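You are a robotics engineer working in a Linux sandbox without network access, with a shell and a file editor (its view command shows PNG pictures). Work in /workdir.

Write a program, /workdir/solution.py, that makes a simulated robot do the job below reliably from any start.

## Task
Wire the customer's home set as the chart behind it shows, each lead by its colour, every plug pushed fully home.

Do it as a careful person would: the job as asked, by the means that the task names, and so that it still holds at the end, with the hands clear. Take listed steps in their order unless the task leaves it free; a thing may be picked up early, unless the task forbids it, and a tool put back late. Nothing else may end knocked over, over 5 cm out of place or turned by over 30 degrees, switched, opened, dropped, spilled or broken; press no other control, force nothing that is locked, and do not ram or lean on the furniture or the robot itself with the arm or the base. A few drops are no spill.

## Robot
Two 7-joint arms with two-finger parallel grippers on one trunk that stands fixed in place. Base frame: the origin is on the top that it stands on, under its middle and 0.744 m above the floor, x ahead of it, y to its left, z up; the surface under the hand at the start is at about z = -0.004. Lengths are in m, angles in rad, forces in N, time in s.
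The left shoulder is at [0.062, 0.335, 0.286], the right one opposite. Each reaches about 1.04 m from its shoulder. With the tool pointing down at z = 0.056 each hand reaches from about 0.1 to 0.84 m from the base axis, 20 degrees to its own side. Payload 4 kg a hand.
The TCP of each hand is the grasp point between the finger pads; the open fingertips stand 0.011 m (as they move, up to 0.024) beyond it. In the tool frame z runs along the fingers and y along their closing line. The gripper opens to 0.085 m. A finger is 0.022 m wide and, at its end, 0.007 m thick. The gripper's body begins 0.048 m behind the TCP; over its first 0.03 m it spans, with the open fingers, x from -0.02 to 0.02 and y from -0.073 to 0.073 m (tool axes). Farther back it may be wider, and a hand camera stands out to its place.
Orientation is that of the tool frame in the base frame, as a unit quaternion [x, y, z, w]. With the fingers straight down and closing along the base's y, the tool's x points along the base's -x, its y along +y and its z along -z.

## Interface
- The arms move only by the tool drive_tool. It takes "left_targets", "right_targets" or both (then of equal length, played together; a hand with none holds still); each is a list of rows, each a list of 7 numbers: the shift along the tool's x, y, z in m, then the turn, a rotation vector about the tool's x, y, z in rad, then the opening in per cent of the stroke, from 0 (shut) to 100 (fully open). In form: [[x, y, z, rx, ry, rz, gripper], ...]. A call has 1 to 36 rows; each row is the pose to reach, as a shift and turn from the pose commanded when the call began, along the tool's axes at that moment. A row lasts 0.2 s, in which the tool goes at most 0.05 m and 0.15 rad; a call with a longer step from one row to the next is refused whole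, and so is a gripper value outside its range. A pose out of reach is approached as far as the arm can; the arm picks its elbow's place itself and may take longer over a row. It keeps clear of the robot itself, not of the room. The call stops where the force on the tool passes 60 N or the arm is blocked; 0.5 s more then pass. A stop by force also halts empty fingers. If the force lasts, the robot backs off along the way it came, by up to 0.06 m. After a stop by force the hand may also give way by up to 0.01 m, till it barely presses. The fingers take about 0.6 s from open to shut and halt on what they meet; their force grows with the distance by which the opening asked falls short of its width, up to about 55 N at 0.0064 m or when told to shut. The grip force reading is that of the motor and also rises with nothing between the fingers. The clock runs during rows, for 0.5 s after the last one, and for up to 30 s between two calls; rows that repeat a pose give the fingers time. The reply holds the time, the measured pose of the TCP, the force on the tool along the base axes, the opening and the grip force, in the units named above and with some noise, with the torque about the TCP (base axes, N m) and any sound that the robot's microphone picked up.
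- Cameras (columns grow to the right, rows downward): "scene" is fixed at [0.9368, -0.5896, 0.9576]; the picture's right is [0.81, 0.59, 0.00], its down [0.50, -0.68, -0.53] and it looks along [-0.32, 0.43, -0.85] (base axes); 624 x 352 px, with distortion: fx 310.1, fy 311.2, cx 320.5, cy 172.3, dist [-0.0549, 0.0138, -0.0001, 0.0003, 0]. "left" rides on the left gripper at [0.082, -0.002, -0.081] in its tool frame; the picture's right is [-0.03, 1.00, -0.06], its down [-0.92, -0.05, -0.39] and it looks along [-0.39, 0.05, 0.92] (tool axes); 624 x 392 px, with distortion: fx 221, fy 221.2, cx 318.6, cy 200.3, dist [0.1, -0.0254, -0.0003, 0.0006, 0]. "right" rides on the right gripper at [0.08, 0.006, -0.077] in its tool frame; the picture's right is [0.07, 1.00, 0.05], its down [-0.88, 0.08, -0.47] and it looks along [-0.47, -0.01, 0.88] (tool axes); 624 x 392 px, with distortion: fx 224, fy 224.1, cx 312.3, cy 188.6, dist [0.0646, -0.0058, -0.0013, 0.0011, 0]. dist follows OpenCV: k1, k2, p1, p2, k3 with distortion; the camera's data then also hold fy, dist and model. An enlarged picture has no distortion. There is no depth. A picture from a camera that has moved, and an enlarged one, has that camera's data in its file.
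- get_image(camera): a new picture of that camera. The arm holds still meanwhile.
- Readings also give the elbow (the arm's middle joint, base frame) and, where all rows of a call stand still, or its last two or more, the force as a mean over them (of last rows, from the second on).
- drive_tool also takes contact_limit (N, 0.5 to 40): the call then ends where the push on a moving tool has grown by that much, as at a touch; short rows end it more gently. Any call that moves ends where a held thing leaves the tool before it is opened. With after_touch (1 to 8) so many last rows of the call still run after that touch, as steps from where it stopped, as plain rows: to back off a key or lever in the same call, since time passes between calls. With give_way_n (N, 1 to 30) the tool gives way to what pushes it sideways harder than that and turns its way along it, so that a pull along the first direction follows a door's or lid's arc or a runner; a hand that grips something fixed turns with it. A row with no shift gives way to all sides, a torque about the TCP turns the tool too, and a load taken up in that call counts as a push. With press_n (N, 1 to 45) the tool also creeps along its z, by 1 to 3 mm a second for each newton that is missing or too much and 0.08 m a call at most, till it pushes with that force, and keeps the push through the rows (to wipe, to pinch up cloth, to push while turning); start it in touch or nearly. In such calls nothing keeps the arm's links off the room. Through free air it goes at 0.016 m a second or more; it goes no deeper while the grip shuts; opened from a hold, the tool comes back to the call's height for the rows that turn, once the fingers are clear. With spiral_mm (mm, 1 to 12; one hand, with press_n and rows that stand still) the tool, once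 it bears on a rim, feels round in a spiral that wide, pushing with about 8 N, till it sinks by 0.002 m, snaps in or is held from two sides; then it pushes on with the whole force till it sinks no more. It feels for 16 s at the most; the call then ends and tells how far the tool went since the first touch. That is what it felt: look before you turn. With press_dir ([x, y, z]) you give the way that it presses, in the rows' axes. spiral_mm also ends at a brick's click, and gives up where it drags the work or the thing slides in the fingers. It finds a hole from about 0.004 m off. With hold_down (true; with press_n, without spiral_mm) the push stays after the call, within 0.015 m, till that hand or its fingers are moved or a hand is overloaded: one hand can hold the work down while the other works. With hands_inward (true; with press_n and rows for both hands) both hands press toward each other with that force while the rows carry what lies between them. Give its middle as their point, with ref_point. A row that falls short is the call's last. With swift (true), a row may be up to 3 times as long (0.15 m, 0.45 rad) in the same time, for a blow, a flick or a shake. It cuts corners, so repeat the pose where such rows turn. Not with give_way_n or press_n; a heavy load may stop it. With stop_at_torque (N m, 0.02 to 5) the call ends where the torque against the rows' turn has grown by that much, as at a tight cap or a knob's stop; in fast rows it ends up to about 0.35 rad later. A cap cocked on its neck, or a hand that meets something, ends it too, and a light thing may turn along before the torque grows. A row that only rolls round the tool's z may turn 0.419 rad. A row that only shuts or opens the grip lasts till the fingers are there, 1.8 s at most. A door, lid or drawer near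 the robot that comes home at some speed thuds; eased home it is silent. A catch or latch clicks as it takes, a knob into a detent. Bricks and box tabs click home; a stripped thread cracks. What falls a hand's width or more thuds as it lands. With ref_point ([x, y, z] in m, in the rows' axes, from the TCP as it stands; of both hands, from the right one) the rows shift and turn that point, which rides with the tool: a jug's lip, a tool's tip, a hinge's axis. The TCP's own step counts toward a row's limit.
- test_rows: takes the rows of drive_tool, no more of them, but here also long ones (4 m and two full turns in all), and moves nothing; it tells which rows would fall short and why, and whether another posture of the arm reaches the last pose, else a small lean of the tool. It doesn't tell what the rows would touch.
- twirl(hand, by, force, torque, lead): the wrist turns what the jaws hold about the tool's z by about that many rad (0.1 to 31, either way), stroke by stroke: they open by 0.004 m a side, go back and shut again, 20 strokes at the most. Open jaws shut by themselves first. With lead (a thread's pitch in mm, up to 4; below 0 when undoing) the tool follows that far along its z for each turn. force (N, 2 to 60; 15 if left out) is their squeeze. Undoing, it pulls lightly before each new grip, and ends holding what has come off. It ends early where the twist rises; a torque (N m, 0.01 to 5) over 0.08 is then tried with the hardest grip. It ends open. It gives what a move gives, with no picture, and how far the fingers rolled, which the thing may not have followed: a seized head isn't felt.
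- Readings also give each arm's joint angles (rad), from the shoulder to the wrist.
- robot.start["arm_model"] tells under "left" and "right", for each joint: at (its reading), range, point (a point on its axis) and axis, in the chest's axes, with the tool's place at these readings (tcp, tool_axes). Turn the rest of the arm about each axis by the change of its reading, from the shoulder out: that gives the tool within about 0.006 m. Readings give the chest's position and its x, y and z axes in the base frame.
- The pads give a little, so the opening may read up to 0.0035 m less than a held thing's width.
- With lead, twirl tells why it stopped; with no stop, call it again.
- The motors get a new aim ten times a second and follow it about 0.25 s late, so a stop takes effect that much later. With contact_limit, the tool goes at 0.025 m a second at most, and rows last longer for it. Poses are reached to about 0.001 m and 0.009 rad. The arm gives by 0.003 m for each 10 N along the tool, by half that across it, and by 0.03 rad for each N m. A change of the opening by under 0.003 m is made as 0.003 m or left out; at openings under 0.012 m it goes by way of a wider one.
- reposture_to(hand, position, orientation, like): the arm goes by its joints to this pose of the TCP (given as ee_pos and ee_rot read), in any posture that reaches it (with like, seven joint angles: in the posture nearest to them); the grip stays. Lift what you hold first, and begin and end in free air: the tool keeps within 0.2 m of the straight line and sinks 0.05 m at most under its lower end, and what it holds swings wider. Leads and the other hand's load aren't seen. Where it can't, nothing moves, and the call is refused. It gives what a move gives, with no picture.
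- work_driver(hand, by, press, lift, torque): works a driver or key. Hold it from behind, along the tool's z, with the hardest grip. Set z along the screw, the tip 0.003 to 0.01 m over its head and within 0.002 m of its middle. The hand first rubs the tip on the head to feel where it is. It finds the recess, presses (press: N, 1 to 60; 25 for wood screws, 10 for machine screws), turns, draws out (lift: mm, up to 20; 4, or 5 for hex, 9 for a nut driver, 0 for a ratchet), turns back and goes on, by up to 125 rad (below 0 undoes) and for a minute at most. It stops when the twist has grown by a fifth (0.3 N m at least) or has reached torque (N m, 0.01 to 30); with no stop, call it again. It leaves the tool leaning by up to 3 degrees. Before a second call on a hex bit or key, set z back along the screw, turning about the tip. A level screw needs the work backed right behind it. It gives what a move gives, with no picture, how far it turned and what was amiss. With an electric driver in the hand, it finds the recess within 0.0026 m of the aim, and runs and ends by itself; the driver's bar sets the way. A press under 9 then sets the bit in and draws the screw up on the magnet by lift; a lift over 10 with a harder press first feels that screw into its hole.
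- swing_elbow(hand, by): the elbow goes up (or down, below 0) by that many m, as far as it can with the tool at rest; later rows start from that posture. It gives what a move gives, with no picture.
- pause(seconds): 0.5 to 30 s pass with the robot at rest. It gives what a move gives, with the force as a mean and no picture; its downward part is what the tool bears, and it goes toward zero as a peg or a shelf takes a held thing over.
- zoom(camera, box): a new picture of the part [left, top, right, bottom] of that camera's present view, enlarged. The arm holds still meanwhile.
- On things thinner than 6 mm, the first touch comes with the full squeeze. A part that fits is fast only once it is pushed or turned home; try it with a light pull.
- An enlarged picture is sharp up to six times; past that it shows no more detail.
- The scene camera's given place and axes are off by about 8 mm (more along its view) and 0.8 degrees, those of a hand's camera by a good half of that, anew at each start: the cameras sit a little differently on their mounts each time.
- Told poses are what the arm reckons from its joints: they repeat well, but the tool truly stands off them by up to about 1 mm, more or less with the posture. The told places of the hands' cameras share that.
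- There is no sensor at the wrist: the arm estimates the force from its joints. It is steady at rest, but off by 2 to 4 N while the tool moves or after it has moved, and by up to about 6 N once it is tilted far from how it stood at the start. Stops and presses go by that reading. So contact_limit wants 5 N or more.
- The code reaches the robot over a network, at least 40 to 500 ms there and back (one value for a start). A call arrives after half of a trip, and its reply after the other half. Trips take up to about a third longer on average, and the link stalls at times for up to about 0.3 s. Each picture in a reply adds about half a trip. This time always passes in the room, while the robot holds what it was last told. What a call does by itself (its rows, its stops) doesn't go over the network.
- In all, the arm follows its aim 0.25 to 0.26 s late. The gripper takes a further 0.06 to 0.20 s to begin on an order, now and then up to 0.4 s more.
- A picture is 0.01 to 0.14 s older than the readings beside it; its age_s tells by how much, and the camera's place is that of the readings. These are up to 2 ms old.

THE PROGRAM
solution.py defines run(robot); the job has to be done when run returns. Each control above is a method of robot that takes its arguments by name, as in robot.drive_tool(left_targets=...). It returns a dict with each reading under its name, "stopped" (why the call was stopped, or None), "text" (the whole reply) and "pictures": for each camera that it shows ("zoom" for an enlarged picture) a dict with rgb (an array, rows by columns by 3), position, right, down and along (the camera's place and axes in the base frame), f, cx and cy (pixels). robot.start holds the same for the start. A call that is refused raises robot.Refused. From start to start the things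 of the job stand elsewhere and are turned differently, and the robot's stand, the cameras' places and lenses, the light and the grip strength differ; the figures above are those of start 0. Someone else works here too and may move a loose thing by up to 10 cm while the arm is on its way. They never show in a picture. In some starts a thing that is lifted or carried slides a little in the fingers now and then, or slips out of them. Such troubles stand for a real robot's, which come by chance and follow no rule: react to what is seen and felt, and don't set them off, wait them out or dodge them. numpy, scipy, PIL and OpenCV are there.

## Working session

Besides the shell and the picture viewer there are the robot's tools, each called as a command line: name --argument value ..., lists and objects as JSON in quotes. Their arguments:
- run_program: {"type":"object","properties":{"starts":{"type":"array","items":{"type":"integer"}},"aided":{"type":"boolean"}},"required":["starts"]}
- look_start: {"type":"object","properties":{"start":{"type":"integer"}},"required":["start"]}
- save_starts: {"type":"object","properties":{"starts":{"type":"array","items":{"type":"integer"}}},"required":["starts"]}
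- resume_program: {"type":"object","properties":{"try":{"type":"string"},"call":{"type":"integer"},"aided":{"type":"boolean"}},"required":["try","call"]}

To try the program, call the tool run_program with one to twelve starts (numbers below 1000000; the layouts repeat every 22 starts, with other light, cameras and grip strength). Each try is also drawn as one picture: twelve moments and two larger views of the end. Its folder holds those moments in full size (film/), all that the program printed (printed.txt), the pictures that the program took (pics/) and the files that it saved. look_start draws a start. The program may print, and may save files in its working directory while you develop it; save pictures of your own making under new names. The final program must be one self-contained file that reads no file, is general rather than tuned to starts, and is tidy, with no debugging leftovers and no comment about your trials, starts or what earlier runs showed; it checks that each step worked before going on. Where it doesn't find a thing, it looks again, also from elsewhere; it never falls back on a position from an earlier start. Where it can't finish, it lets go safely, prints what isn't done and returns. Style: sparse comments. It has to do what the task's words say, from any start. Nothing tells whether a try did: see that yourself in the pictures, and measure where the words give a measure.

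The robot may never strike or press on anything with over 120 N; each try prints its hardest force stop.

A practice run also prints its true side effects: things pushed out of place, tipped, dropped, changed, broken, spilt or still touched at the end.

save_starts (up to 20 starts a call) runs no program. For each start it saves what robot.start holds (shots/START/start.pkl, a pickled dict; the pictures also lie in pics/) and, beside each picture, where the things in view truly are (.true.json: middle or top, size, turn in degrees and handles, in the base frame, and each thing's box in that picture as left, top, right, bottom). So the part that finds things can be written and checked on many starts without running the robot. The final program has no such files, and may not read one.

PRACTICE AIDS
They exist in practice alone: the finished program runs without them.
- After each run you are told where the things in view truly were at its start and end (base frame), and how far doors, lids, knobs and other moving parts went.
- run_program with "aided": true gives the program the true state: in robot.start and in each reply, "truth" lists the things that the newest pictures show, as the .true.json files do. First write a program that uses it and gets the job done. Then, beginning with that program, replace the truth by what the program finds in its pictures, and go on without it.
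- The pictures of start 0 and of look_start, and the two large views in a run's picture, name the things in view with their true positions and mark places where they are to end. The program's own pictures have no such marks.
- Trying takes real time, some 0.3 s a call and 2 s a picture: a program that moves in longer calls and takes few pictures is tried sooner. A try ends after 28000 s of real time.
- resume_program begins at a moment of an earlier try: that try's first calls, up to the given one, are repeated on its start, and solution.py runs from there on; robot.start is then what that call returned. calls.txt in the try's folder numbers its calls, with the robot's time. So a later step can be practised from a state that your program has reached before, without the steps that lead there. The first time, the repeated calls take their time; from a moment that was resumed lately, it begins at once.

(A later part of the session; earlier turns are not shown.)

```bash
cd /workdir && ls && cat build.sh && wc -l src/*.py
```

```text
av.py
ba0.py
ba1.py
build.sh
cam.py
core.py
cv.py
dev_collect.py
dev_push.py
dev_touch.py
devlog.py
ed.py
fake.py
lg.py
lib0.py
log.pkl
mkresume.py
mont.py
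ov.py
pics
pv.py
reach.py
runs
rv.py
shots
solution.py
src
start0
survey0.py
sv.py
t1.py
t10.py
t11.py
t12.py
t13.py
t14.py
t15.py
t16.py
t17.py
t18.py
t19.py
t2.py
t20.py
t21.py
t22.py
t23.py
t24.py
t25.py
t26.py
t27.py
t28.py
t29.py
t3.py
t30.py
t31.py
t32.py
t33.py
t34.py
t35.py
t36.py
t37.py
t38.py
t39.py
t4.py
t40.py
t41.py
t42.py
t43.py
t44.py
t45.py
t46.py
t47.py
t5.py
t6.py
t7.py
t8.py
t9.py
v
#!/bin/bash
# build.sh [devfile...] : core.py = the real program; solution.py = core + dev wrappers
cd /workdir; cat src/[a-z]_*.py > core.py; cat core.py "$@" > solution.py; python3 -c "import solution"
   113 src/a_base.py
   134 src/b_view.py
   225 src/c_arm.py
    84 src/d_wall.py
   130 src/e_socket.py
   315 src/f_plug.py
   231 src/g_grasp.py
   115 src/h_plan.py
   609 src/i_job.py
  1956 total
```

```bash
cd /workdir && cat src/a_base.py src/b_view.py src/c_arm.py
```

```text
"""Wires the home set: reads the chart, finds the sockets, and plugs in each lead by its colour."""
import collections
import contextlib
import functools
import itertools
from dataclasses import dataclass, replace

import cv2
import numpy as np
from scipy import ndimage
from scipy.optimize import least_squares, linear_sum_assignment
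from scipy.sparse.csgraph import dijkstra
from scipy.spatial.transform import Rotation

UP = np.array([0.0, 0.0, 1.0])
COLOURS = ("black", "green", "blue", "red", "yellow", "white")


class Trouble(Exception):
    """A step did not work."""


class OutOfReach(Trouble):
    """An arm cannot get to a pose."""


# Geometry. A pose is [x, y, z, lean about x, lean about y, heading]; at zero the fingers point
# down and the hand's camera is on the far side.

def unit(v):
    return v / np.maximum(np.linalg.norm(v, axis=-1, keepdims=True), 1e-12)


def turn(vector):
    return Rotation.from_rotvec(vector).as_matrix()


def level(heading):
    return np.array([np.cos(heading), np.sin(heading), 0.0])


def wrap(angle):
    return (angle + np.pi) % (2 * np.pi) - np.pi


def axes_of(pose):
    return turn(pose[..., 3:] * (1 - UP)) @ turn(pose[..., 3:] * UP) @ np.diag([1.0, -1.0, -1.0])


def pose_of(point, axes):
    lean = unit(np.cross(axes[:, 2], UP)) * np.arccos(np.clip(-axes[2, 2], -1, 1))
    ahead = turn(lean).T @ axes[:, 0]
    return np.r_[point, lean[:2], np.arctan2(ahead[1], ahead[0])]


def hand_pose(point, heading, tilt=0.0, towards=None):
    towards = heading if towards is None else towards
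    return np.r_[point, tilt * np.sin(towards), -tilt * np.cos(towards), wrap(heading)]


def shifted(pose, shift):
    return pose + np.r_[shift, 0, 0, 0]


def steps(poses, pace=1.0):
    path = []
    for a, b in zip(poses, poses[1:]):
        size = max(np.linalg.norm((b - a)[:3]) / 0.035, np.linalg.norm((b - a)[3:]) / 0.12)
        path.extend(np.linspace(a, b, int(size / pace) + 2)[1:])
    return path


def grid(origin, row_axis, rows, column_axis, columns):
    return origin + rows[:, None, None] * row_axis + columns[None, :, None] * column_axis


def on_level(eye, point, z):
    """Where the ray from an eye through a point meets a level plane."""
    return eye + (point - eye) * (z - eye[2]) / (point - eye)[2]


def peak(values):
    """Index of the greatest value, refined by a parabola."""
    i = int(np.clip(np.argmax(values), 1, len(values) - 2))
    a, b, c = values[i - 1:i + 2]
    return i + np.clip((a - c) / min(2 * (a - 2 * b + c), -1e-9), -1, 1)


def finger_reach(opening):
    """How far the fingertips stand beyond the TCP; they swing on a parallel linkage."""
    return np.sqrt(0.0575 ** 2 - (opening / 2 - 0.0057) ** 2) - 0.0332


def finger_parts(opening):
    """The corners of each finger's pad, the pad's backing and the linkage, in the tool's axes."""
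    sections = [(11, [(0, 0), (7, 0), (7, -37.5), (0, -37.5)]),
                (7.5, [(7, -6), (14, -12), (20, -42), (7, -42)]),
                (14, [(1, -40), (8, -37), (31, -44), (48, -75), (1, -75)]),
                (20, [(0, -43), (5, -38), (14, -40), (16, -50), (0, -50)])]
    parts = [np.array([(x, y, z) for x in (-half, half) for y, z in outline]) / 1000
             + [0, opening / 2, finger_reach(opening)] for half, outline in sections]
    parts[3] = np.vstack([parts[3], [(x, y, -0.07) for x in (-0.02, 0.02) for y in (0.005, 0.03)]])
    return parts + [part * [1, -1, 1] for part in parts]


@functools.cache
def hand_points(opening):
    """Points along the edges of the fingers and of the hand with its camera."""
    palm = list(itertools.product((-0.04, 0.11), (-0.06, 0.06), (-0.07, -0.2)))
    return np.vstack([np.linspace(a, b, 13) for part in finger_parts(opening) + [palm]
                      for a, b in itertools.combinations(part, 2) if a[0] == b[0]])


# Cameras

class View:
    """An undistorted picture with its camera."""

    def __init__(self, picture, mount, hand=None, opening=None, cast=0.0):
        self.hand, self.opening, self.cast = hand, opening, cast
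        self.rgb = np.ascontiguousarray(picture["rgb"], np.uint8)
        self.f = picture["f"]
        self.centre = np.array([picture["cx"], picture["cy"]]) - 0.5
        self.told_eye = np.array(picture["position"])
        self.told_axes = np.column_stack([picture[k] for k in ("right", "down", "along")])
        self.remount(mount)

    def remount(self, mount):
        self.eye = self.told_eye + self.told_axes @ mount[:3]
        self.axes = self.told_axes @ turn(mount[3:])
        self.cut_out = self.colours = None

    def project(self, points):
        local = (points - self.eye) @ self.axes
        return self.centre + self.f * local[..., :2] / np.maximum(local[..., 2:], 1e-3)

    def sights(self, pixels):
        flat = (np.asarray(pixels) - self.centre) / self.f
        return np.concatenate([flat, np.ones_like(flat[..., :1])], -1)

    def ground(self, z):
        """Where each pixel's ray meets a level plane."""
        height, width = self.rgb.shape[:2]
        rays = self.sights(np.dstack(np.meshgrid(np.arange(width), np.arange(height)))) @ self.axes.T
        return self.eye + rays * (self.eye[2] - z) / np.maximum(-rays[..., 2:], 1e-3)

    def sample(self, points, image=None):
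        """The picture at a 2-D array of points; NaN where they are out of view."""
        image = np.asarray(self.rgb if image is None else image, np.float32)
        pixels = np.float32(np.clip(self.project(points), -9, 9999))
        return cv2.remap(image, pixels, None, cv2.INTER_LINEAR, borderValue=(np.nan,) * 4)

    def hand_mask(self):
        """The pixels that the gripper's own fingers hide."""
        mask = np.zeros(self.rgb.shape[:2], np.uint8)
        for part in finger_parts(self.opening):
            corners = self.project(self.hand[:3] + part @ axes_of(self.hand).T)
            cv2.fillConvexPoly(mask, cv2.convexHull(np.int32(np.round(corners))), 1)
        return cv2.dilate(mask, np.ones((3, 3)), iterations=1 + int(self.f / 400)) > 0

    def unhidden(self):
        if self.cut_out is None:
            self.cut_out = np.float32(np.where(self.hand_mask()[..., None], np.nan, self.rgb))
        return self.cut_out


def match_features(views):
    sift, found, pairs = cv2.SIFT_create(contrastThreshold=0.015), {}, []
    for i, view in enumerate(views):
        keys, codes = sift.detectAndCompute(cv2.cvtColor(view.rgb, cv2.COLOR_RGB2GRAY), None)
        small = np.array([key.size < 10 for key in keys])
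        if small.sum() > 10:
            found[i] = view.sights(cv2.KeyPoint_convert(keys)[small] - 0.25), codes[small]
    for i, j in itertools.combinations(found, 2):
        if np.linalg.norm(views[i].eye - views[j].eye) < 0.03:
            continue
        for best, second in cv2.BFMatcher().knnMatch(found[i][1], found[j][1], k=2):
            a, b = found[i][0][best.queryIdx], found[j][0][best.trainIdx]
            if best.distance < 0.75 * second.distance and np.linalg.norm(a - b) > 0.02:
                pairs.append([i, j, *a, *b])
    return np.array(pairs).reshape(-1, 8)


def locate_pads(views):
    """Where the point between the open finger pads lies in the camera's axes."""
    view, tool = views[0], axes_of(views[0].hand)
    # In mm from the tip of a pad's inner face; the first three run round its light flank.
    edges = np.array([[[11, 7, -4], [11, 7, -36]], [[11, 6.5, -37.5], [11, 2, -37.5]],
                      [[11, 1.2, -36], [11, 1.2, -4]], [[-11, 0, -25], [-11, 0, -4]],
                      [[-7, 0, 0], [7, 0, 0]], [[10, 1.5, -1], [10, 6.5, -1]]]) / 1000
    edges += [0, view.opening / 2, finger_reach(view.opening)]
    edges = view.hand[:3] + np.vstack([edges, edges[:, ::-1] * [1, -1, 1]]) @ tool.T
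    normals = unit(view.project(edges[:, 1]) - view.project(edges[:, 0]))[:, ::-1] * [-1, 1]
    points = np.linspace(edges[:, 0], edges[:, 1], 12)
    grey = np.mean([np.log(v.rgb.mean(2) + 10) for v in views if v.f == view.f], 0)
    slope = np.dstack([ndimage.gaussian_filter(grey, 0.8, order) for order in ((0, 1), (1, 0))])
    shift = np.zeros(3)
    for step, across, along in ((0.0005, 7, 24), (0.0001, 4, 6)):
        trials = np.mgrid[-across:across + 1, -across:across + 1, -along:along + 1]
        trials = shift + step * trials.reshape(3, -1).T @ tool.T
        seen = view.sample(trials[:, None] + points.reshape(-1, 3), slope)
        rise = (np.nan_to_num(seen).reshape(-1, *points.shape[:2], 2).mean(1) * normals).sum(2)
        strength = np.where(np.arange(12) % 6 < 3, np.maximum(rise, 0), np.abs(rise))
        shift = trials[np.argmax(np.sqrt(strength + 0.01).sum(1))]
    return (view.hand[:3] + shift - view.eye) @ view.axes


def calibrate(views):
    """Finds how a camera truly sits on its hand. Returns that and the points it saw."""
    pairs = match_features(views)
    told_eyes = np.array([view.told_eye for view in views])
    told_axes = np.array([view.told_axes for view in views])
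    f = np.array([view.f for view in views])

    def cross_rays(mount, pairs):
        i, j = pairs[:, :2].astype(int).T
        eyes, axes = told_eyes + told_axes @ mount[:3], told_axes @ turn(mount[3:])
        a = np.einsum("nij,nj->ni", axes[i], pairs[:, 2:5])
        b = np.einsum("nij,nj->ni", axes[j], pairs[:, 5:8])
        base, normal = eyes[j] - eyes[i], np.cross(a, b)
        slope = np.c_[np.einsum("nji,nj->ni", axes[i], np.cross(b, base))[:, :2] / f[i, None],
                      np.einsum("nji,nj->ni", axes[j], np.cross(a, base))[:, :2] / f[j, None]]
        miss = (normal * base).sum(1) / np.linalg.norm(slope, axis=1)
        spread = (normal ** 2).sum(1) + 1e-12
        depth = (np.cross(base, b) * normal).sum(1) / spread
        return miss, depth, spread, eyes[i] + a * depth[:, None]

    def misfit(mount):
        views[0].remount(mount)
        tcp = (views[0].hand[:3] - views[0].eye) @ views[0].axes
        return np.r_[cross_rays(mount, pairs[good])[0] / 0.3, mount / 0.01,
                     np.repeat([(tcp - seen) / 0.0002 for seen in pads], 30)]

    mount, pads = np.zeros(6), []
    for gate in (8, 4, 2, 1.2, 1):
        miss, depth, spread, points = cross_rays(mount, pairs)
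        good = (np.abs(miss) < gate) & (depth > 0.14) & (depth < 3)
        if good.sum() < 40:
            raise Trouble("a hand camera shows too little to be calibrated")
        mount = least_squares(misfit, mount, loss="soft_l1", x_scale=0.01).x
        for view in views:
            view.remount(mount)
        if 1 < gate <= 2:
            pads = [locate_pads(views)]
    return mount, points[good & (spread > 0.015)]


# Arms

UPPER_ARM, FOREARM, HAND = 0.4207, 0.3144, 0.3095
JOINT_LOW = np.array([-3.05, -2.2, -3.05, 0.15, -3.05, 0.08, -3.08])
JOINT_HIGH = np.array([3.05, 2.2, 3.05, 2.55, 3.05, 2.1, 3.08])
JOINT_STIFFNESS = np.array([1200] * 4 + [280] * 3)
# Upper arm, forearm and wrist as bent tubes: share of the length, outward bend, radius.
LINK_SHAPES = [((0.5, 0.58, 0.68, 0.8, 1), (0, 0.012, 0.025, 0.028, 0.026), (0.046, 0.046, 0.046, 0.044, 0.046)),
               ((0, 0.4, 0.7, 1), (-0.026, -0.022, 0, 0), (0.045, 0.042, 0.038, 0.045)),
               ((0, 1), (0, 0), (0.06, 0.06))]
ARM_MARGIN = 0.003
OVERLAP = 0.12  # how far an arm works beyond the robot's middle


class Arm:
    """One arm, with a model of its links to keep them off the partition it reaches over."""

    def __init__(self, robot, name, readings):
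        self.robot, self.name, self.readings = robot, name, readings
        self.side = 1 if name == "left" else -1
        self.shoulder = np.array([0.06, 0.33 * self.side, 0.2855])
        self.signs = np.array([-self.side, 1, self.side, 1, self.side, 1, self.side])
        self.mount, self.cast = np.zeros(6), 0.0
        self.opening = 0.085
        self.wall = None
        self.sockets = {}
        self.snapped = False

    def read(self, what):
        return np.array(self.readings[f"{self.name}_{what}"], float)

    @property
    def pose(self):
        return pose_of(self.read("ee_pos"), Rotation.from_quat(self.read("ee_rot")).as_matrix())

    @property
    def joints(self):
        return self.read("joint angles") * self.signs

    def serves(self, point, extra=0.0):
        return point[1] * self.side > -OVERLAP - extra

    def links(self, joints):
        offsets = {1: [0, 0.0117 * self.side, 0], 2: [0, -0.0127 * self.side, UPPER_ARM],
                   4: [0, 0, FOREARM], 6: [0, 0, HAND]}
        frame = np.tile(np.eye(3), (len(joints), 1, 1))
        points, hinges = [np.tile(self.shoulder, (len(joints), 1))], []
        for k, axis in enumerate((2, 1, 2, 1, 2, 1, 2)):
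            hinges.append(frame[:, :, axis])
            frame = frame @ turn(joints[:, k, None] * np.eye(3)[axis])
            points.append(points[-1] + frame @ np.array(offsets.get(k, [0.0, 0.0, 0.0])))
        return np.stack(points, 1), np.stack(hinges, 1), frame * [-1, -1, 1]

    def room(self, joints):
        """Gap between the links and the partition; a joint near its stop counts as a small gap."""
        points, hinges, _ = self.links(joints)
        outward = hinges[:, 3] * self.side
        ends = [(points[:, 2], points[:, 3] + 0.0127 * outward),
                (points[:, 3], points[:, 5]), (points[:, 5], points[:, 7])]
        gaps = [0.03 * np.minimum(joints - JOINT_LOW, JOINT_HIGH - joints).min(1)]
        for (a, b), (share, bend, radius) in zip(ends, LINK_SHAPES):
            bend, radius = (np.interp(np.linspace(0, 1, 32), share, v)[:, None] for v in (bend, radius))
            balls = np.linspace(a, b, 32) + bend[..., None] * outward
            gaps.append((self.wall.distance(balls) - radius).min(0) if self.wall else np.ones(len(joints)))
        return np.min(gaps, 0)

    def follow(self, joints, poses):
        """Where the joints go on a short way to these poses, and the room that is left there."""
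        goal = axes_of(poses)
        for _ in range(3):
            points, hinges, frame = self.links(joints)
            twist = Rotation.from_matrix(goal @ frame.swapaxes(1, 2)).as_rotvec()
            error = np.c_[poses[..., :3] - points[:, 7], twist]
            motion = np.concatenate([np.cross(hinges, points[:, 7:] - points[:, :7]), hinges], 2)
            gram = motion.swapaxes(1, 2) @ motion + 1e-5 * np.eye(6)
            joints = joints + (motion @ np.linalg.solve(gram, error[..., None]))[..., 0]
        return joints, np.where(np.abs(error).max(1) < 0.002, self.room(joints), -1.0)

    def postures(self, poses):
        """For each pose a fan of elbow-up postures, and their room."""
        swivel = np.tile(np.linspace(-1.05, 1.05, 15), len(poses))[:, None]
        poses = np.repeat(poses, 15, 0)
        goal = axes_of(poses)
        wrist = poses[:, :3] - HAND * goal[:, :, 2] - self.shoulder
        span, line = np.linalg.norm(wrist, axis=1, keepdims=True), unit(wrist)
        along = np.minimum((UPPER_ARM ** 2 - FOREARM ** 2 + span ** 2) / (2 * span), 0.42)
        above = unit(UP - line * line[:, 2:])
        out = np.cos(swivel) * above + np.sin(swivel) * np.cross(line, above)
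        elbow = along * line + np.sqrt(UPPER_ARM ** 2 - along ** 2) * out
        frame, joints = np.tile(np.eye(3), (len(poses), 1, 1)), []
        for link in (elbow, wrist - elbow, goal[:, :, 2]):
            x, y, z = np.einsum("nji,nj->in", frame, link)
            joints += [np.arctan2(y, x), np.arctan2(np.hypot(x, y), z)]
            frame = frame @ Rotation.from_euler("ZY", np.transpose(joints[-2:])).as_matrix()
        x, y, _ = np.einsum("nji,nj->in", frame, -goal[:, :, 0])
        joints, room = self.follow(np.transpose(joints + [np.arctan2(y, x)]), poses)
        return joints.reshape(-1, 15, 7), room.reshape(-1, 15)

    def slack(self, poses):
        """Room to spare at each pose in the best posture; positive where it can be reached."""
        return self.postures(np.array(poses))[1].max(1) - ARM_MARGIN - 0.001

    def spans(self, *poses):
        """Whether the hand can go through these poses in one posture."""
        joints, least = (v[0] for v in self.postures(poses[0][None]))
        for pose in steps(poses):
            joints, room = self.follow(joints, pose)
            least = np.minimum(least, room)
        return least.max() > ARM_MARGIN + 0.001

    def give(self, force):
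        """How far the hand yields to a force on it."""
        points, hinges, frame = (v[0] for v in self.links(self.joints[None]))
        motion = np.c_[np.cross(hinges, points[7] - points[:7]), hinges]
        bend = (motion[:, :3] @ force / JOINT_STIFFNESS) @ motion
        return shifted(bend, 0.0003 * frame[:, 2] * (frame[:, 2] @ force))

    def rows(self, path):
        here, axes = self.pose[:3], axes_of(self.pose)
        path = np.array(path)
        twist = Rotation.from_matrix(axes.T @ axes_of(path)).as_rotvec()
        opening = np.full(len(path), np.clip(self.opening / 0.085 * 100, 0, 100))
        return {f"{self.name}_targets": np.c_[(path[:, :3] - here) @ axes, twist, opening].tolist()}

    def drive(self, path, **options):
        """Plays a path; returns why it was stopped, if it was."""
        for first in range(0, len(path), 24):
            self.readings.update(self.robot.drive_tool(**self.rows(path[first:first + 24]), **options))
            self.snapped |= "snap" in self.readings["text"]
            if self.readings["stopped"]:
                break
        return self.readings["stopped"]

    def move(self, *poses, pace=1.0, **options):
        return self.drive(steps([self.pose, *poses, poses[-1]], pace), **options)

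    def grip(self, opening):
        self.opening = opening
        self.drive([self.pose] * 3)
        return float(self.read("grip_width"))

    def prepare(self, path, push=None):
        """Swings the elbow to suit a path; returns the room at each step as far as it then gets."""
        now = self.joints
        fan = np.vstack([now, self.postures(self.pose[None])[0][0]])
        swing = np.min([self.follow(joints, self.pose)[1] for joints in np.linspace(now, fan, 6)], 0)
        margin = np.clip(swing[0] - 0.0005, -0.01, ARM_MARGIN)
        joints, rooms = fan, np.zeros((len(path), len(fan)))
        for step, pose in enumerate(path):
            joints, rooms[step] = self.follow(joints, pose)
        clear = np.logical_and.accumulate(rooms > margin) & np.r_[True, swing[1:] > margin]
        worth = np.log(np.where(clear, rooms, 1).min(0).clip(0.001, 0.012)) - 0.1 * np.abs(fan - now).max(1)
        worth[0] += 0.3
        if push is not None:
            # The wrist's motors limit a push; it is strongest where two of them share the load.
            points, hinges, _ = self.links(joints)
            worth -= 15 * np.abs(np.cross(hinges[:, 4:], points[:, 7:] - points[:, 4:7]) @ push).max(1)
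        best = int(np.argmax(worth + 10 * clear.sum(0)))
        if best:
            self.swing_elbow(now, fan[best])
        return rooms[clear[:, best], best]

    def get_ready(self, *poses, push=None):
        """Takes a posture in which the hand can go through these poses without an elbow swing."""
        path = steps([self.pose, *poses])
        if len(self.prepare(path, push)) < len(path):
            raise OutOfReach(f"the {self.name} arm has no room there")

    def travel(self, *poses, pace=1.0, **options):
        """Goes through the poses, swinging the elbow wherever the room runs out."""
        path = steps([self.pose, *poses], pace)
        while path:
            rooms = self.prepare(path)
            count = len(rooms)
            if count == 0:
                raise OutOfReach(f"the {self.name} arm cannot get there over the partition")
            if count < len(path) and rooms.max() > 2 * ARM_MARGIN:
                count = np.flatnonzero(rooms > 2 * ARM_MARGIN)[-1] + 1
            leg, path = path[:count], path[count:]
            if self.drive(leg + leg[-1:], **options):
                raise Trouble(f"the {self.name} arm was stopped: {self.readings['stopped']}")

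    def swing_elbow(self, now, goal):
        """Changes posture in steps small enough for the hand to stay where it is."""
        pose = self.pose
        stray = np.linalg.norm(self.links((now + goal)[None] / 2)[0][0, 7] - pose[:3])
        for joints in np.linspace(now, goal, 2 + int(np.sqrt(stray / 0.003)))[1:]:
            self.reposture(pose, self.follow(joints[None], pose)[0][0])

    def reposture(self, pose, joints):
        self.readings.update(self.robot.reposture_to(
            hand=self.name, position=pose[:3].tolist(), like=(joints * self.signs).tolist(),
            orientation=Rotation.from_matrix(axes_of(pose)).as_quat().tolist()))

    def look(self, at=None, across=None):
        """A picture of the whole view, or of about `across` metres around a point."""
        first = self.robot.start["pictures"][self.name]
        height, width = first["rgb"].shape[:2]
        middle, size = np.zeros(2), width
        if at is not None:
            at = axes_of(self.pose).T @ (at - self.pose[:3])
            at = Rotation.from_quat(self.robot.start[f"{self.name}_ee_rot"]).apply(at)
            at += self.robot.start[f"{self.name}_ee_pos"]
            lens = View(first, self.mount)
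            flat = (lens.project(at) - lens.centre) / lens.f
            middle = lens.centre + lens.f * flat * (1 + first.get("dist", [0])[0] * flat @ flat)
            size = np.clip(across * lens.f / abs((at - lens.eye) @ lens.axes[:, 2]), 104, width)
        size = np.array([size, size * (height - 4) / width]).astype(int)
        corner = np.clip(middle - size / 2, 0, [width, height] - size).astype(int)
        reply = self.robot.zoom(camera=self.name, box=[*corner.tolist(), *(corner + size).tolist()])
        return View(reply["pictures"]["zoom"], self.mount, self.pose, self.read("grip_width"), self.cast)


def move_both(arms, poses):
    for arm, pose in zip(arms, poses):
        pose[5] = arm.pose[5] + wrap(pose[5] - arm.pose[5])
    count = max(len(steps([arm.pose, pose])) for arm, pose in zip(arms, poses))
    rows = {}
    for arm, pose in zip(arms, poses):
        rows.update(arm.rows([*np.linspace(arm.pose, pose, count + 1)[1:], pose]))
    arms[0].readings.update(arms[0].robot.drive_tool(**rows))
    if arms[0].readings["stopped"]:
        raise Trouble(f"the arms were stopped: {arms[0].readings['stopped']}")
```

```bash
cd /workdir && cat src/d_wall.py src/e_socket.py
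```

```text
# The partition and its chart

WALL_CAP = 0.005


class Wall:
    """The partition, found from the points on its chart and the edges of its top."""

    def __init__(self, cloud, views):
        self.heading = 0.0
        for step, count in ((0.02, 20), (0.003, 8)):
            trials = self.heading + step * np.arange(-count, count + 1)
            sharpness = [sum((self.edges(view, heading)[1] ** 2).sum() for view in views)
                         for heading in trials]
            self.heading = trials[0] + step * peak(sharpness)
        self.normal, self.along = level(self.heading), level(self.heading + np.pi / 2)
        depth = cloud @ self.normal
        raised = (cloud[:, 2] > 0.1) & (cloud[:, 2] < 0.4) & (depth > 0.15) & (depth < 0.6)
        near = (np.abs(depth - np.arange(0.15, 0.6, 0.002)[:, None]) < 0.005) & raised
        chart = cloud[near[near.sum(1).argmax()]]
        if len(chart) < 12:
            raise Trouble("the partition with the chart was not found")
        depths = np.median(chart @ self.normal) + np.arange(-0.04, 0.006, 0.0005)
        heights = np.arange(0.36, 0.45, 0.0005)[:, None]
        front, back = 0, 0
        for view in views:
            angles, edges = self.edges(view, self.heading)
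            seen = np.arctan2(view.eye @ self.normal - depths, view.eye[2] - heights)
            front = front + np.interp(seen, angles, edges.mean(1))
            back = back + np.interp(seen, angles, np.abs(edges).max(1))
        row, column = np.unravel_index(np.argmax(front[:, 64:]), front[:, 64:].shape)
        row = min(row + round(WALL_CAP / 0.0005), len(heights) - 1)
        self.origin, self.top = depths[64 + column] * self.normal, heights[row, 0]
        self.thickness = depths[64 + column] - depths[np.argmax(back[row, :column + 36])]

    @staticmethod
    def edges(view, heading):
        """Strength of the level edges that run square to a heading, by their angle from plumb."""
        angles = np.arange(-0.2, 1.4, 0.003)
        rays = view.eye - np.sin(angles)[:, None] * level(heading) - np.cos(angles)[:, None] * UP
        fan = rays[:, None] + np.linspace(-1.2, 1.2, 120)[:, None] * level(heading + np.pi / 2)
        slope = ndimage.gaussian_filter1d(np.log(view.sample(fan) + 10), 1.2, 0, order=1)
        return angles, np.nan_to_num(np.clip(slope, -0.05, 0.05)).sum(1)

    def point(self, out, along, z):
        return self.origin + out * self.normal + along * self.along + z * UP

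    def out(self, points):
        return (points - self.origin) @ self.normal

    def distance(self, points):
        aside = np.maximum(np.abs(self.out(points) + self.thickness / 2) - self.thickness / 2, 0)
        return np.hypot(aside, np.maximum(points[..., 2] - self.top, 0))


HUES = {"red": 35, "yellow": 80, "green": 147, "blue": -117}


def read_chart(views, wall, sockets):
    """The colour of the wire that the chart, a scale drawing of the row, runs to each socket."""
    places = np.array([socket.centre @ wall.along for socket in sockets])
    middle, pixel = (places[0] + places[-1]) / 2, 0.001
    plane = grid(wall.point(0, middle, wall.top), UP, np.arange(-0.26, -0.1, 0.004),
                 wall.along, np.arange(-0.6, 0.6, pixel))
    total, count = 0, 0
    for view in views:
        if wall.out(view.eye) > 0.1:
            shown = np.log(view.sample(plane, view.unhidden()) + 10)
            ink = shown - np.nanmedian(np.vstack([shown[:, 300:900].reshape(-1, 3), np.ones(3)]), 0)
            weight = np.isfinite(ink) * (unit(view.eye - plane) @ wall.normal)[..., None] ** 8
            total, count = total + weight * np.nan_to_num(ink), count + weight
    ink = ndimage.uniform_filter(total / (count + 1e-9), (6, 5, 1))
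    _, hue, strength = tint((ink - ndimage.median_filter(ink, (1, 45, 1)))[:, :, None])
    match = strength / (strength + 0.06) * np.exp(8 * np.cos(np.radians(hue - list(HUES.values()))) - 8)
    trials = np.mgrid[0.55:1.05:0.004, -0.1:0.1:0.002].reshape(2, -1, 1)
    square = [socket.shape == "square" for socket in sockets]
    columns = ((0.6 + trials[1] + trials[0] * (places[square] - middle)) / pixel).astype(int)
    worth = np.array([np.sqrt(row[columns].max(2)).sum(1) for row in match])
    row, trial = np.unravel_index(worth.argmax(), worth.shape)
    table = match[row, columns[trial]]
    wires = [list(HUES)[k] for k in table.argmax(1)]
    if sorted(wires) != sorted(2 * list(HUES)) or table.max(1).min() < 0.3:
        raise Trouble("the chart could not be read")
    return [{"round": "black", "flat": "white"}.get(socket.shape) or wires.pop(0) for socket in sockets]
# Sockets

SOCKET_HEIGHT, DEVICE_HEIGHT = 0.033, 0.058
AERIAL_SETBACK, AERIAL_HEIGHT = 0.065, 0.19
COUNTER = 0.19  # room between the first socket and the counter beside the table
SOCKET_SIZES = {"square": (0.013, 0.0093), "round": (0.0057, 0.0057), "flat": (0.015, 0.005)}


@dataclass(eq=False)
class Socket:
    shape: str
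    centre: np.ndarray
    colour: str = ""
    filled: bool = False
    home: bool = False
    tugged: bool = False
    gap: float = 0.0
    pushes: int = 0


def socket_blobs(view, middle, heading):
    """Dark blobs of a socket's shape on the upright plane through a point: (shape, place)."""
    pixel = 0.00025
    plane = grid(middle, UP, np.arange(-0.03, 0.03, pixel),
                 level(heading + np.pi / 2), np.arange(-0.1, 0.1, pixel))
    grey = np.nan_to_num(view.sample(plane, view.unhidden()).mean(2))
    hits = []
    for threshold in range(12, 240, 4):
        count, labels, stats, centres = cv2.connectedComponentsWithStats(np.uint8(grey < threshold))
        for i in np.flatnonzero((stats[:, 4] > 300) & (stats[:, 4] < 3000)):
            size = np.sqrt(12 * np.var(np.nonzero(labels == i), axis=1))[::-1]
            for shape, wanted in SOCKET_SIZES.items():
                if np.abs(size * pixel - wanted).max() < 0.0012 and stats[i, 4] > 0.95 * size.prod():
                    hits.append((shape, centres[i]))
    blobs = []
    while hits:
        same = [np.linalg.norm(centre - hits[0][1]) < 12 for _, centre in hits]
        shapes, centres = map(np.array, zip(*itertools.compress(hits, same)))
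        shape = max(SOCKET_SIZES, key=list(shapes).count)
        column, row = pixel * np.median(centres[shapes == shape], 0)
        if sum(same) >= 2:
            blobs.append((shape, plane[0, 0] + row * UP + column * level(heading + np.pi / 2)))
        hits = list(itertools.compress(hits, np.logical_not(same)))
    return blobs


def locate_sockets(sightings, bench):
    """Crosses the rays to the blobs; keeps what stands at a socket's height, in the row's order."""
    rays = []
    for view, shape, place in sightings:
        ray = unit(place - view.eye)
        place = on_level(view.eye, place, bench.table + SOCKET_HEIGHT)
        rays.append((view.eye, shape, place, np.eye(3) - np.outer(ray, ray)))
    crossings = []
    while rays:
        same = [r[1] == rays[0][1] and np.linalg.norm(r[2] - rays[0][2]) < 0.008 for r in rays]
        eyes, shapes, _, across = zip(*itertools.compress(rays, same))
        rays = list(itertools.compress(rays, np.logical_not(same)))
        if np.linalg.eigvalsh(sum(across))[0] > 0.01:
            centre = np.linalg.solve(sum(across), sum(m @ eye for m, eye in zip(across, eyes)))
            if abs(centre[2] - bench.table - SOCKET_HEIGHT) < 0.008:
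                crossings.append((shapes[0], centre, np.mean(eyes, 0)))
    heights = [centre[2] for _, centre, _ in crossings]
    sockets = [Socket(shape, on_level(eye, centre, np.median(heights))) for shape, centre, eye in crossings]
    fronts = [socket.centre @ bench.normal for socket in sockets]
    sockets = [socket for socket, front in zip(sockets, fronts) if abs(front - np.median(fronts)) < 0.004]
    return sorted(sockets, key=lambda socket: socket.centre @ bench.along)


class Bench:
    """The table in front of the row of devices."""

    def __init__(self, wall, cloud):
        self.heading, self.normal, self.along = wall.heading, wall.normal, wall.along
        cloud = cloud[(wall.out(cloud) > 0.05) & (wall.out(cloud) < 0.55)]
        self.table = np.median(cloud[np.abs(cloud[:, 2]) < 0.04, 2]) - 0.008
        tops = cloud[(wall.out(cloud) < 0.45) & (np.abs(cloud[:, 2] - self.table - 0.053) < 0.012)]
        if len(tops) < 20:
            raise Trouble("the devices were not found")
        tops = tops[np.abs(tops @ wall.along - np.percentile(tops @ wall.along, [8, 92]).mean()) < 0.5]
        first, last = np.percentile(tops @ wall.along, [1, 99]) + [0.04, 0]
        self.origin = wall.point(np.percentile(wall.out(tops), 90) + 0.005, first, 0)
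        self.length, self.sockets, self.sizes = last - first, [], []

    def align(self, sockets):
        out, along, _ = self.local(np.array([socket.centre for socket in sockets]))
        self.origin = self.point(np.median(out), along[0], -self.table)
        self.length, self.sockets = along[-1] - along[0], sockets
        self.rescale(1.0)

    def rescale(self, size):
        """Takes in a measured size of the set, on which the sockets' height over the table depends."""
        self.sizes.append(size)
        self.table = self.sockets[0].centre[2] - SOCKET_HEIGHT * np.median(self.sizes)

    def point(self, out, along, height=0.0):
        return self.origin + out * self.normal + along * self.along + (self.table + height) * UP

    def local(self, points):
        """Distance from the devices' fronts, from the first socket along the row, and height."""
        offset = points - self.origin
        return offset @ self.normal, offset @ self.along, points[..., 2] - self.table

    def place(self, points):
        out, along, _ = self.local(points)
        return out + 1j * along

    def holds(self, points):
        out, along, _ = self.local(points)
        return (out > 0) & (out < 0.29) & (along > -0.2) & (along < self.length + 0.22 - out / 5)

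    def clears(self, poses, opening=0.03):
        """Whether the hand stays off the devices and the counter in these poses."""
        poses = np.array(poses)
        hand = hand_points(round(opening, 3)) @ axes_of(poses).swapaxes(1, 2)
        out, along, height = self.local(poses[:, None, :3] + hand)
        inside = (out < 0.002) & (height < DEVICE_HEIGHT) | (out < -AERIAL_SETBACK) & (height < AERIAL_HEIGHT)
        return ~(inside | (along < -COUNTER)).any(1)

    def seated(self, socket):
        return Plug(socket.colour, np.r_[socket.centre, self.heading, 0, 0, 1])

    def lying(self, colour, middle, heading):
        length, _, height = KINDS[colour].body
        return Plug(colour, np.r_[(middle - level(heading) * length / 2)[:2], self.table + height / 2, heading, 0, 0, 1])

    def plugged(self):
        return [self.seated(socket) for socket in self.sockets if socket.filled]
```

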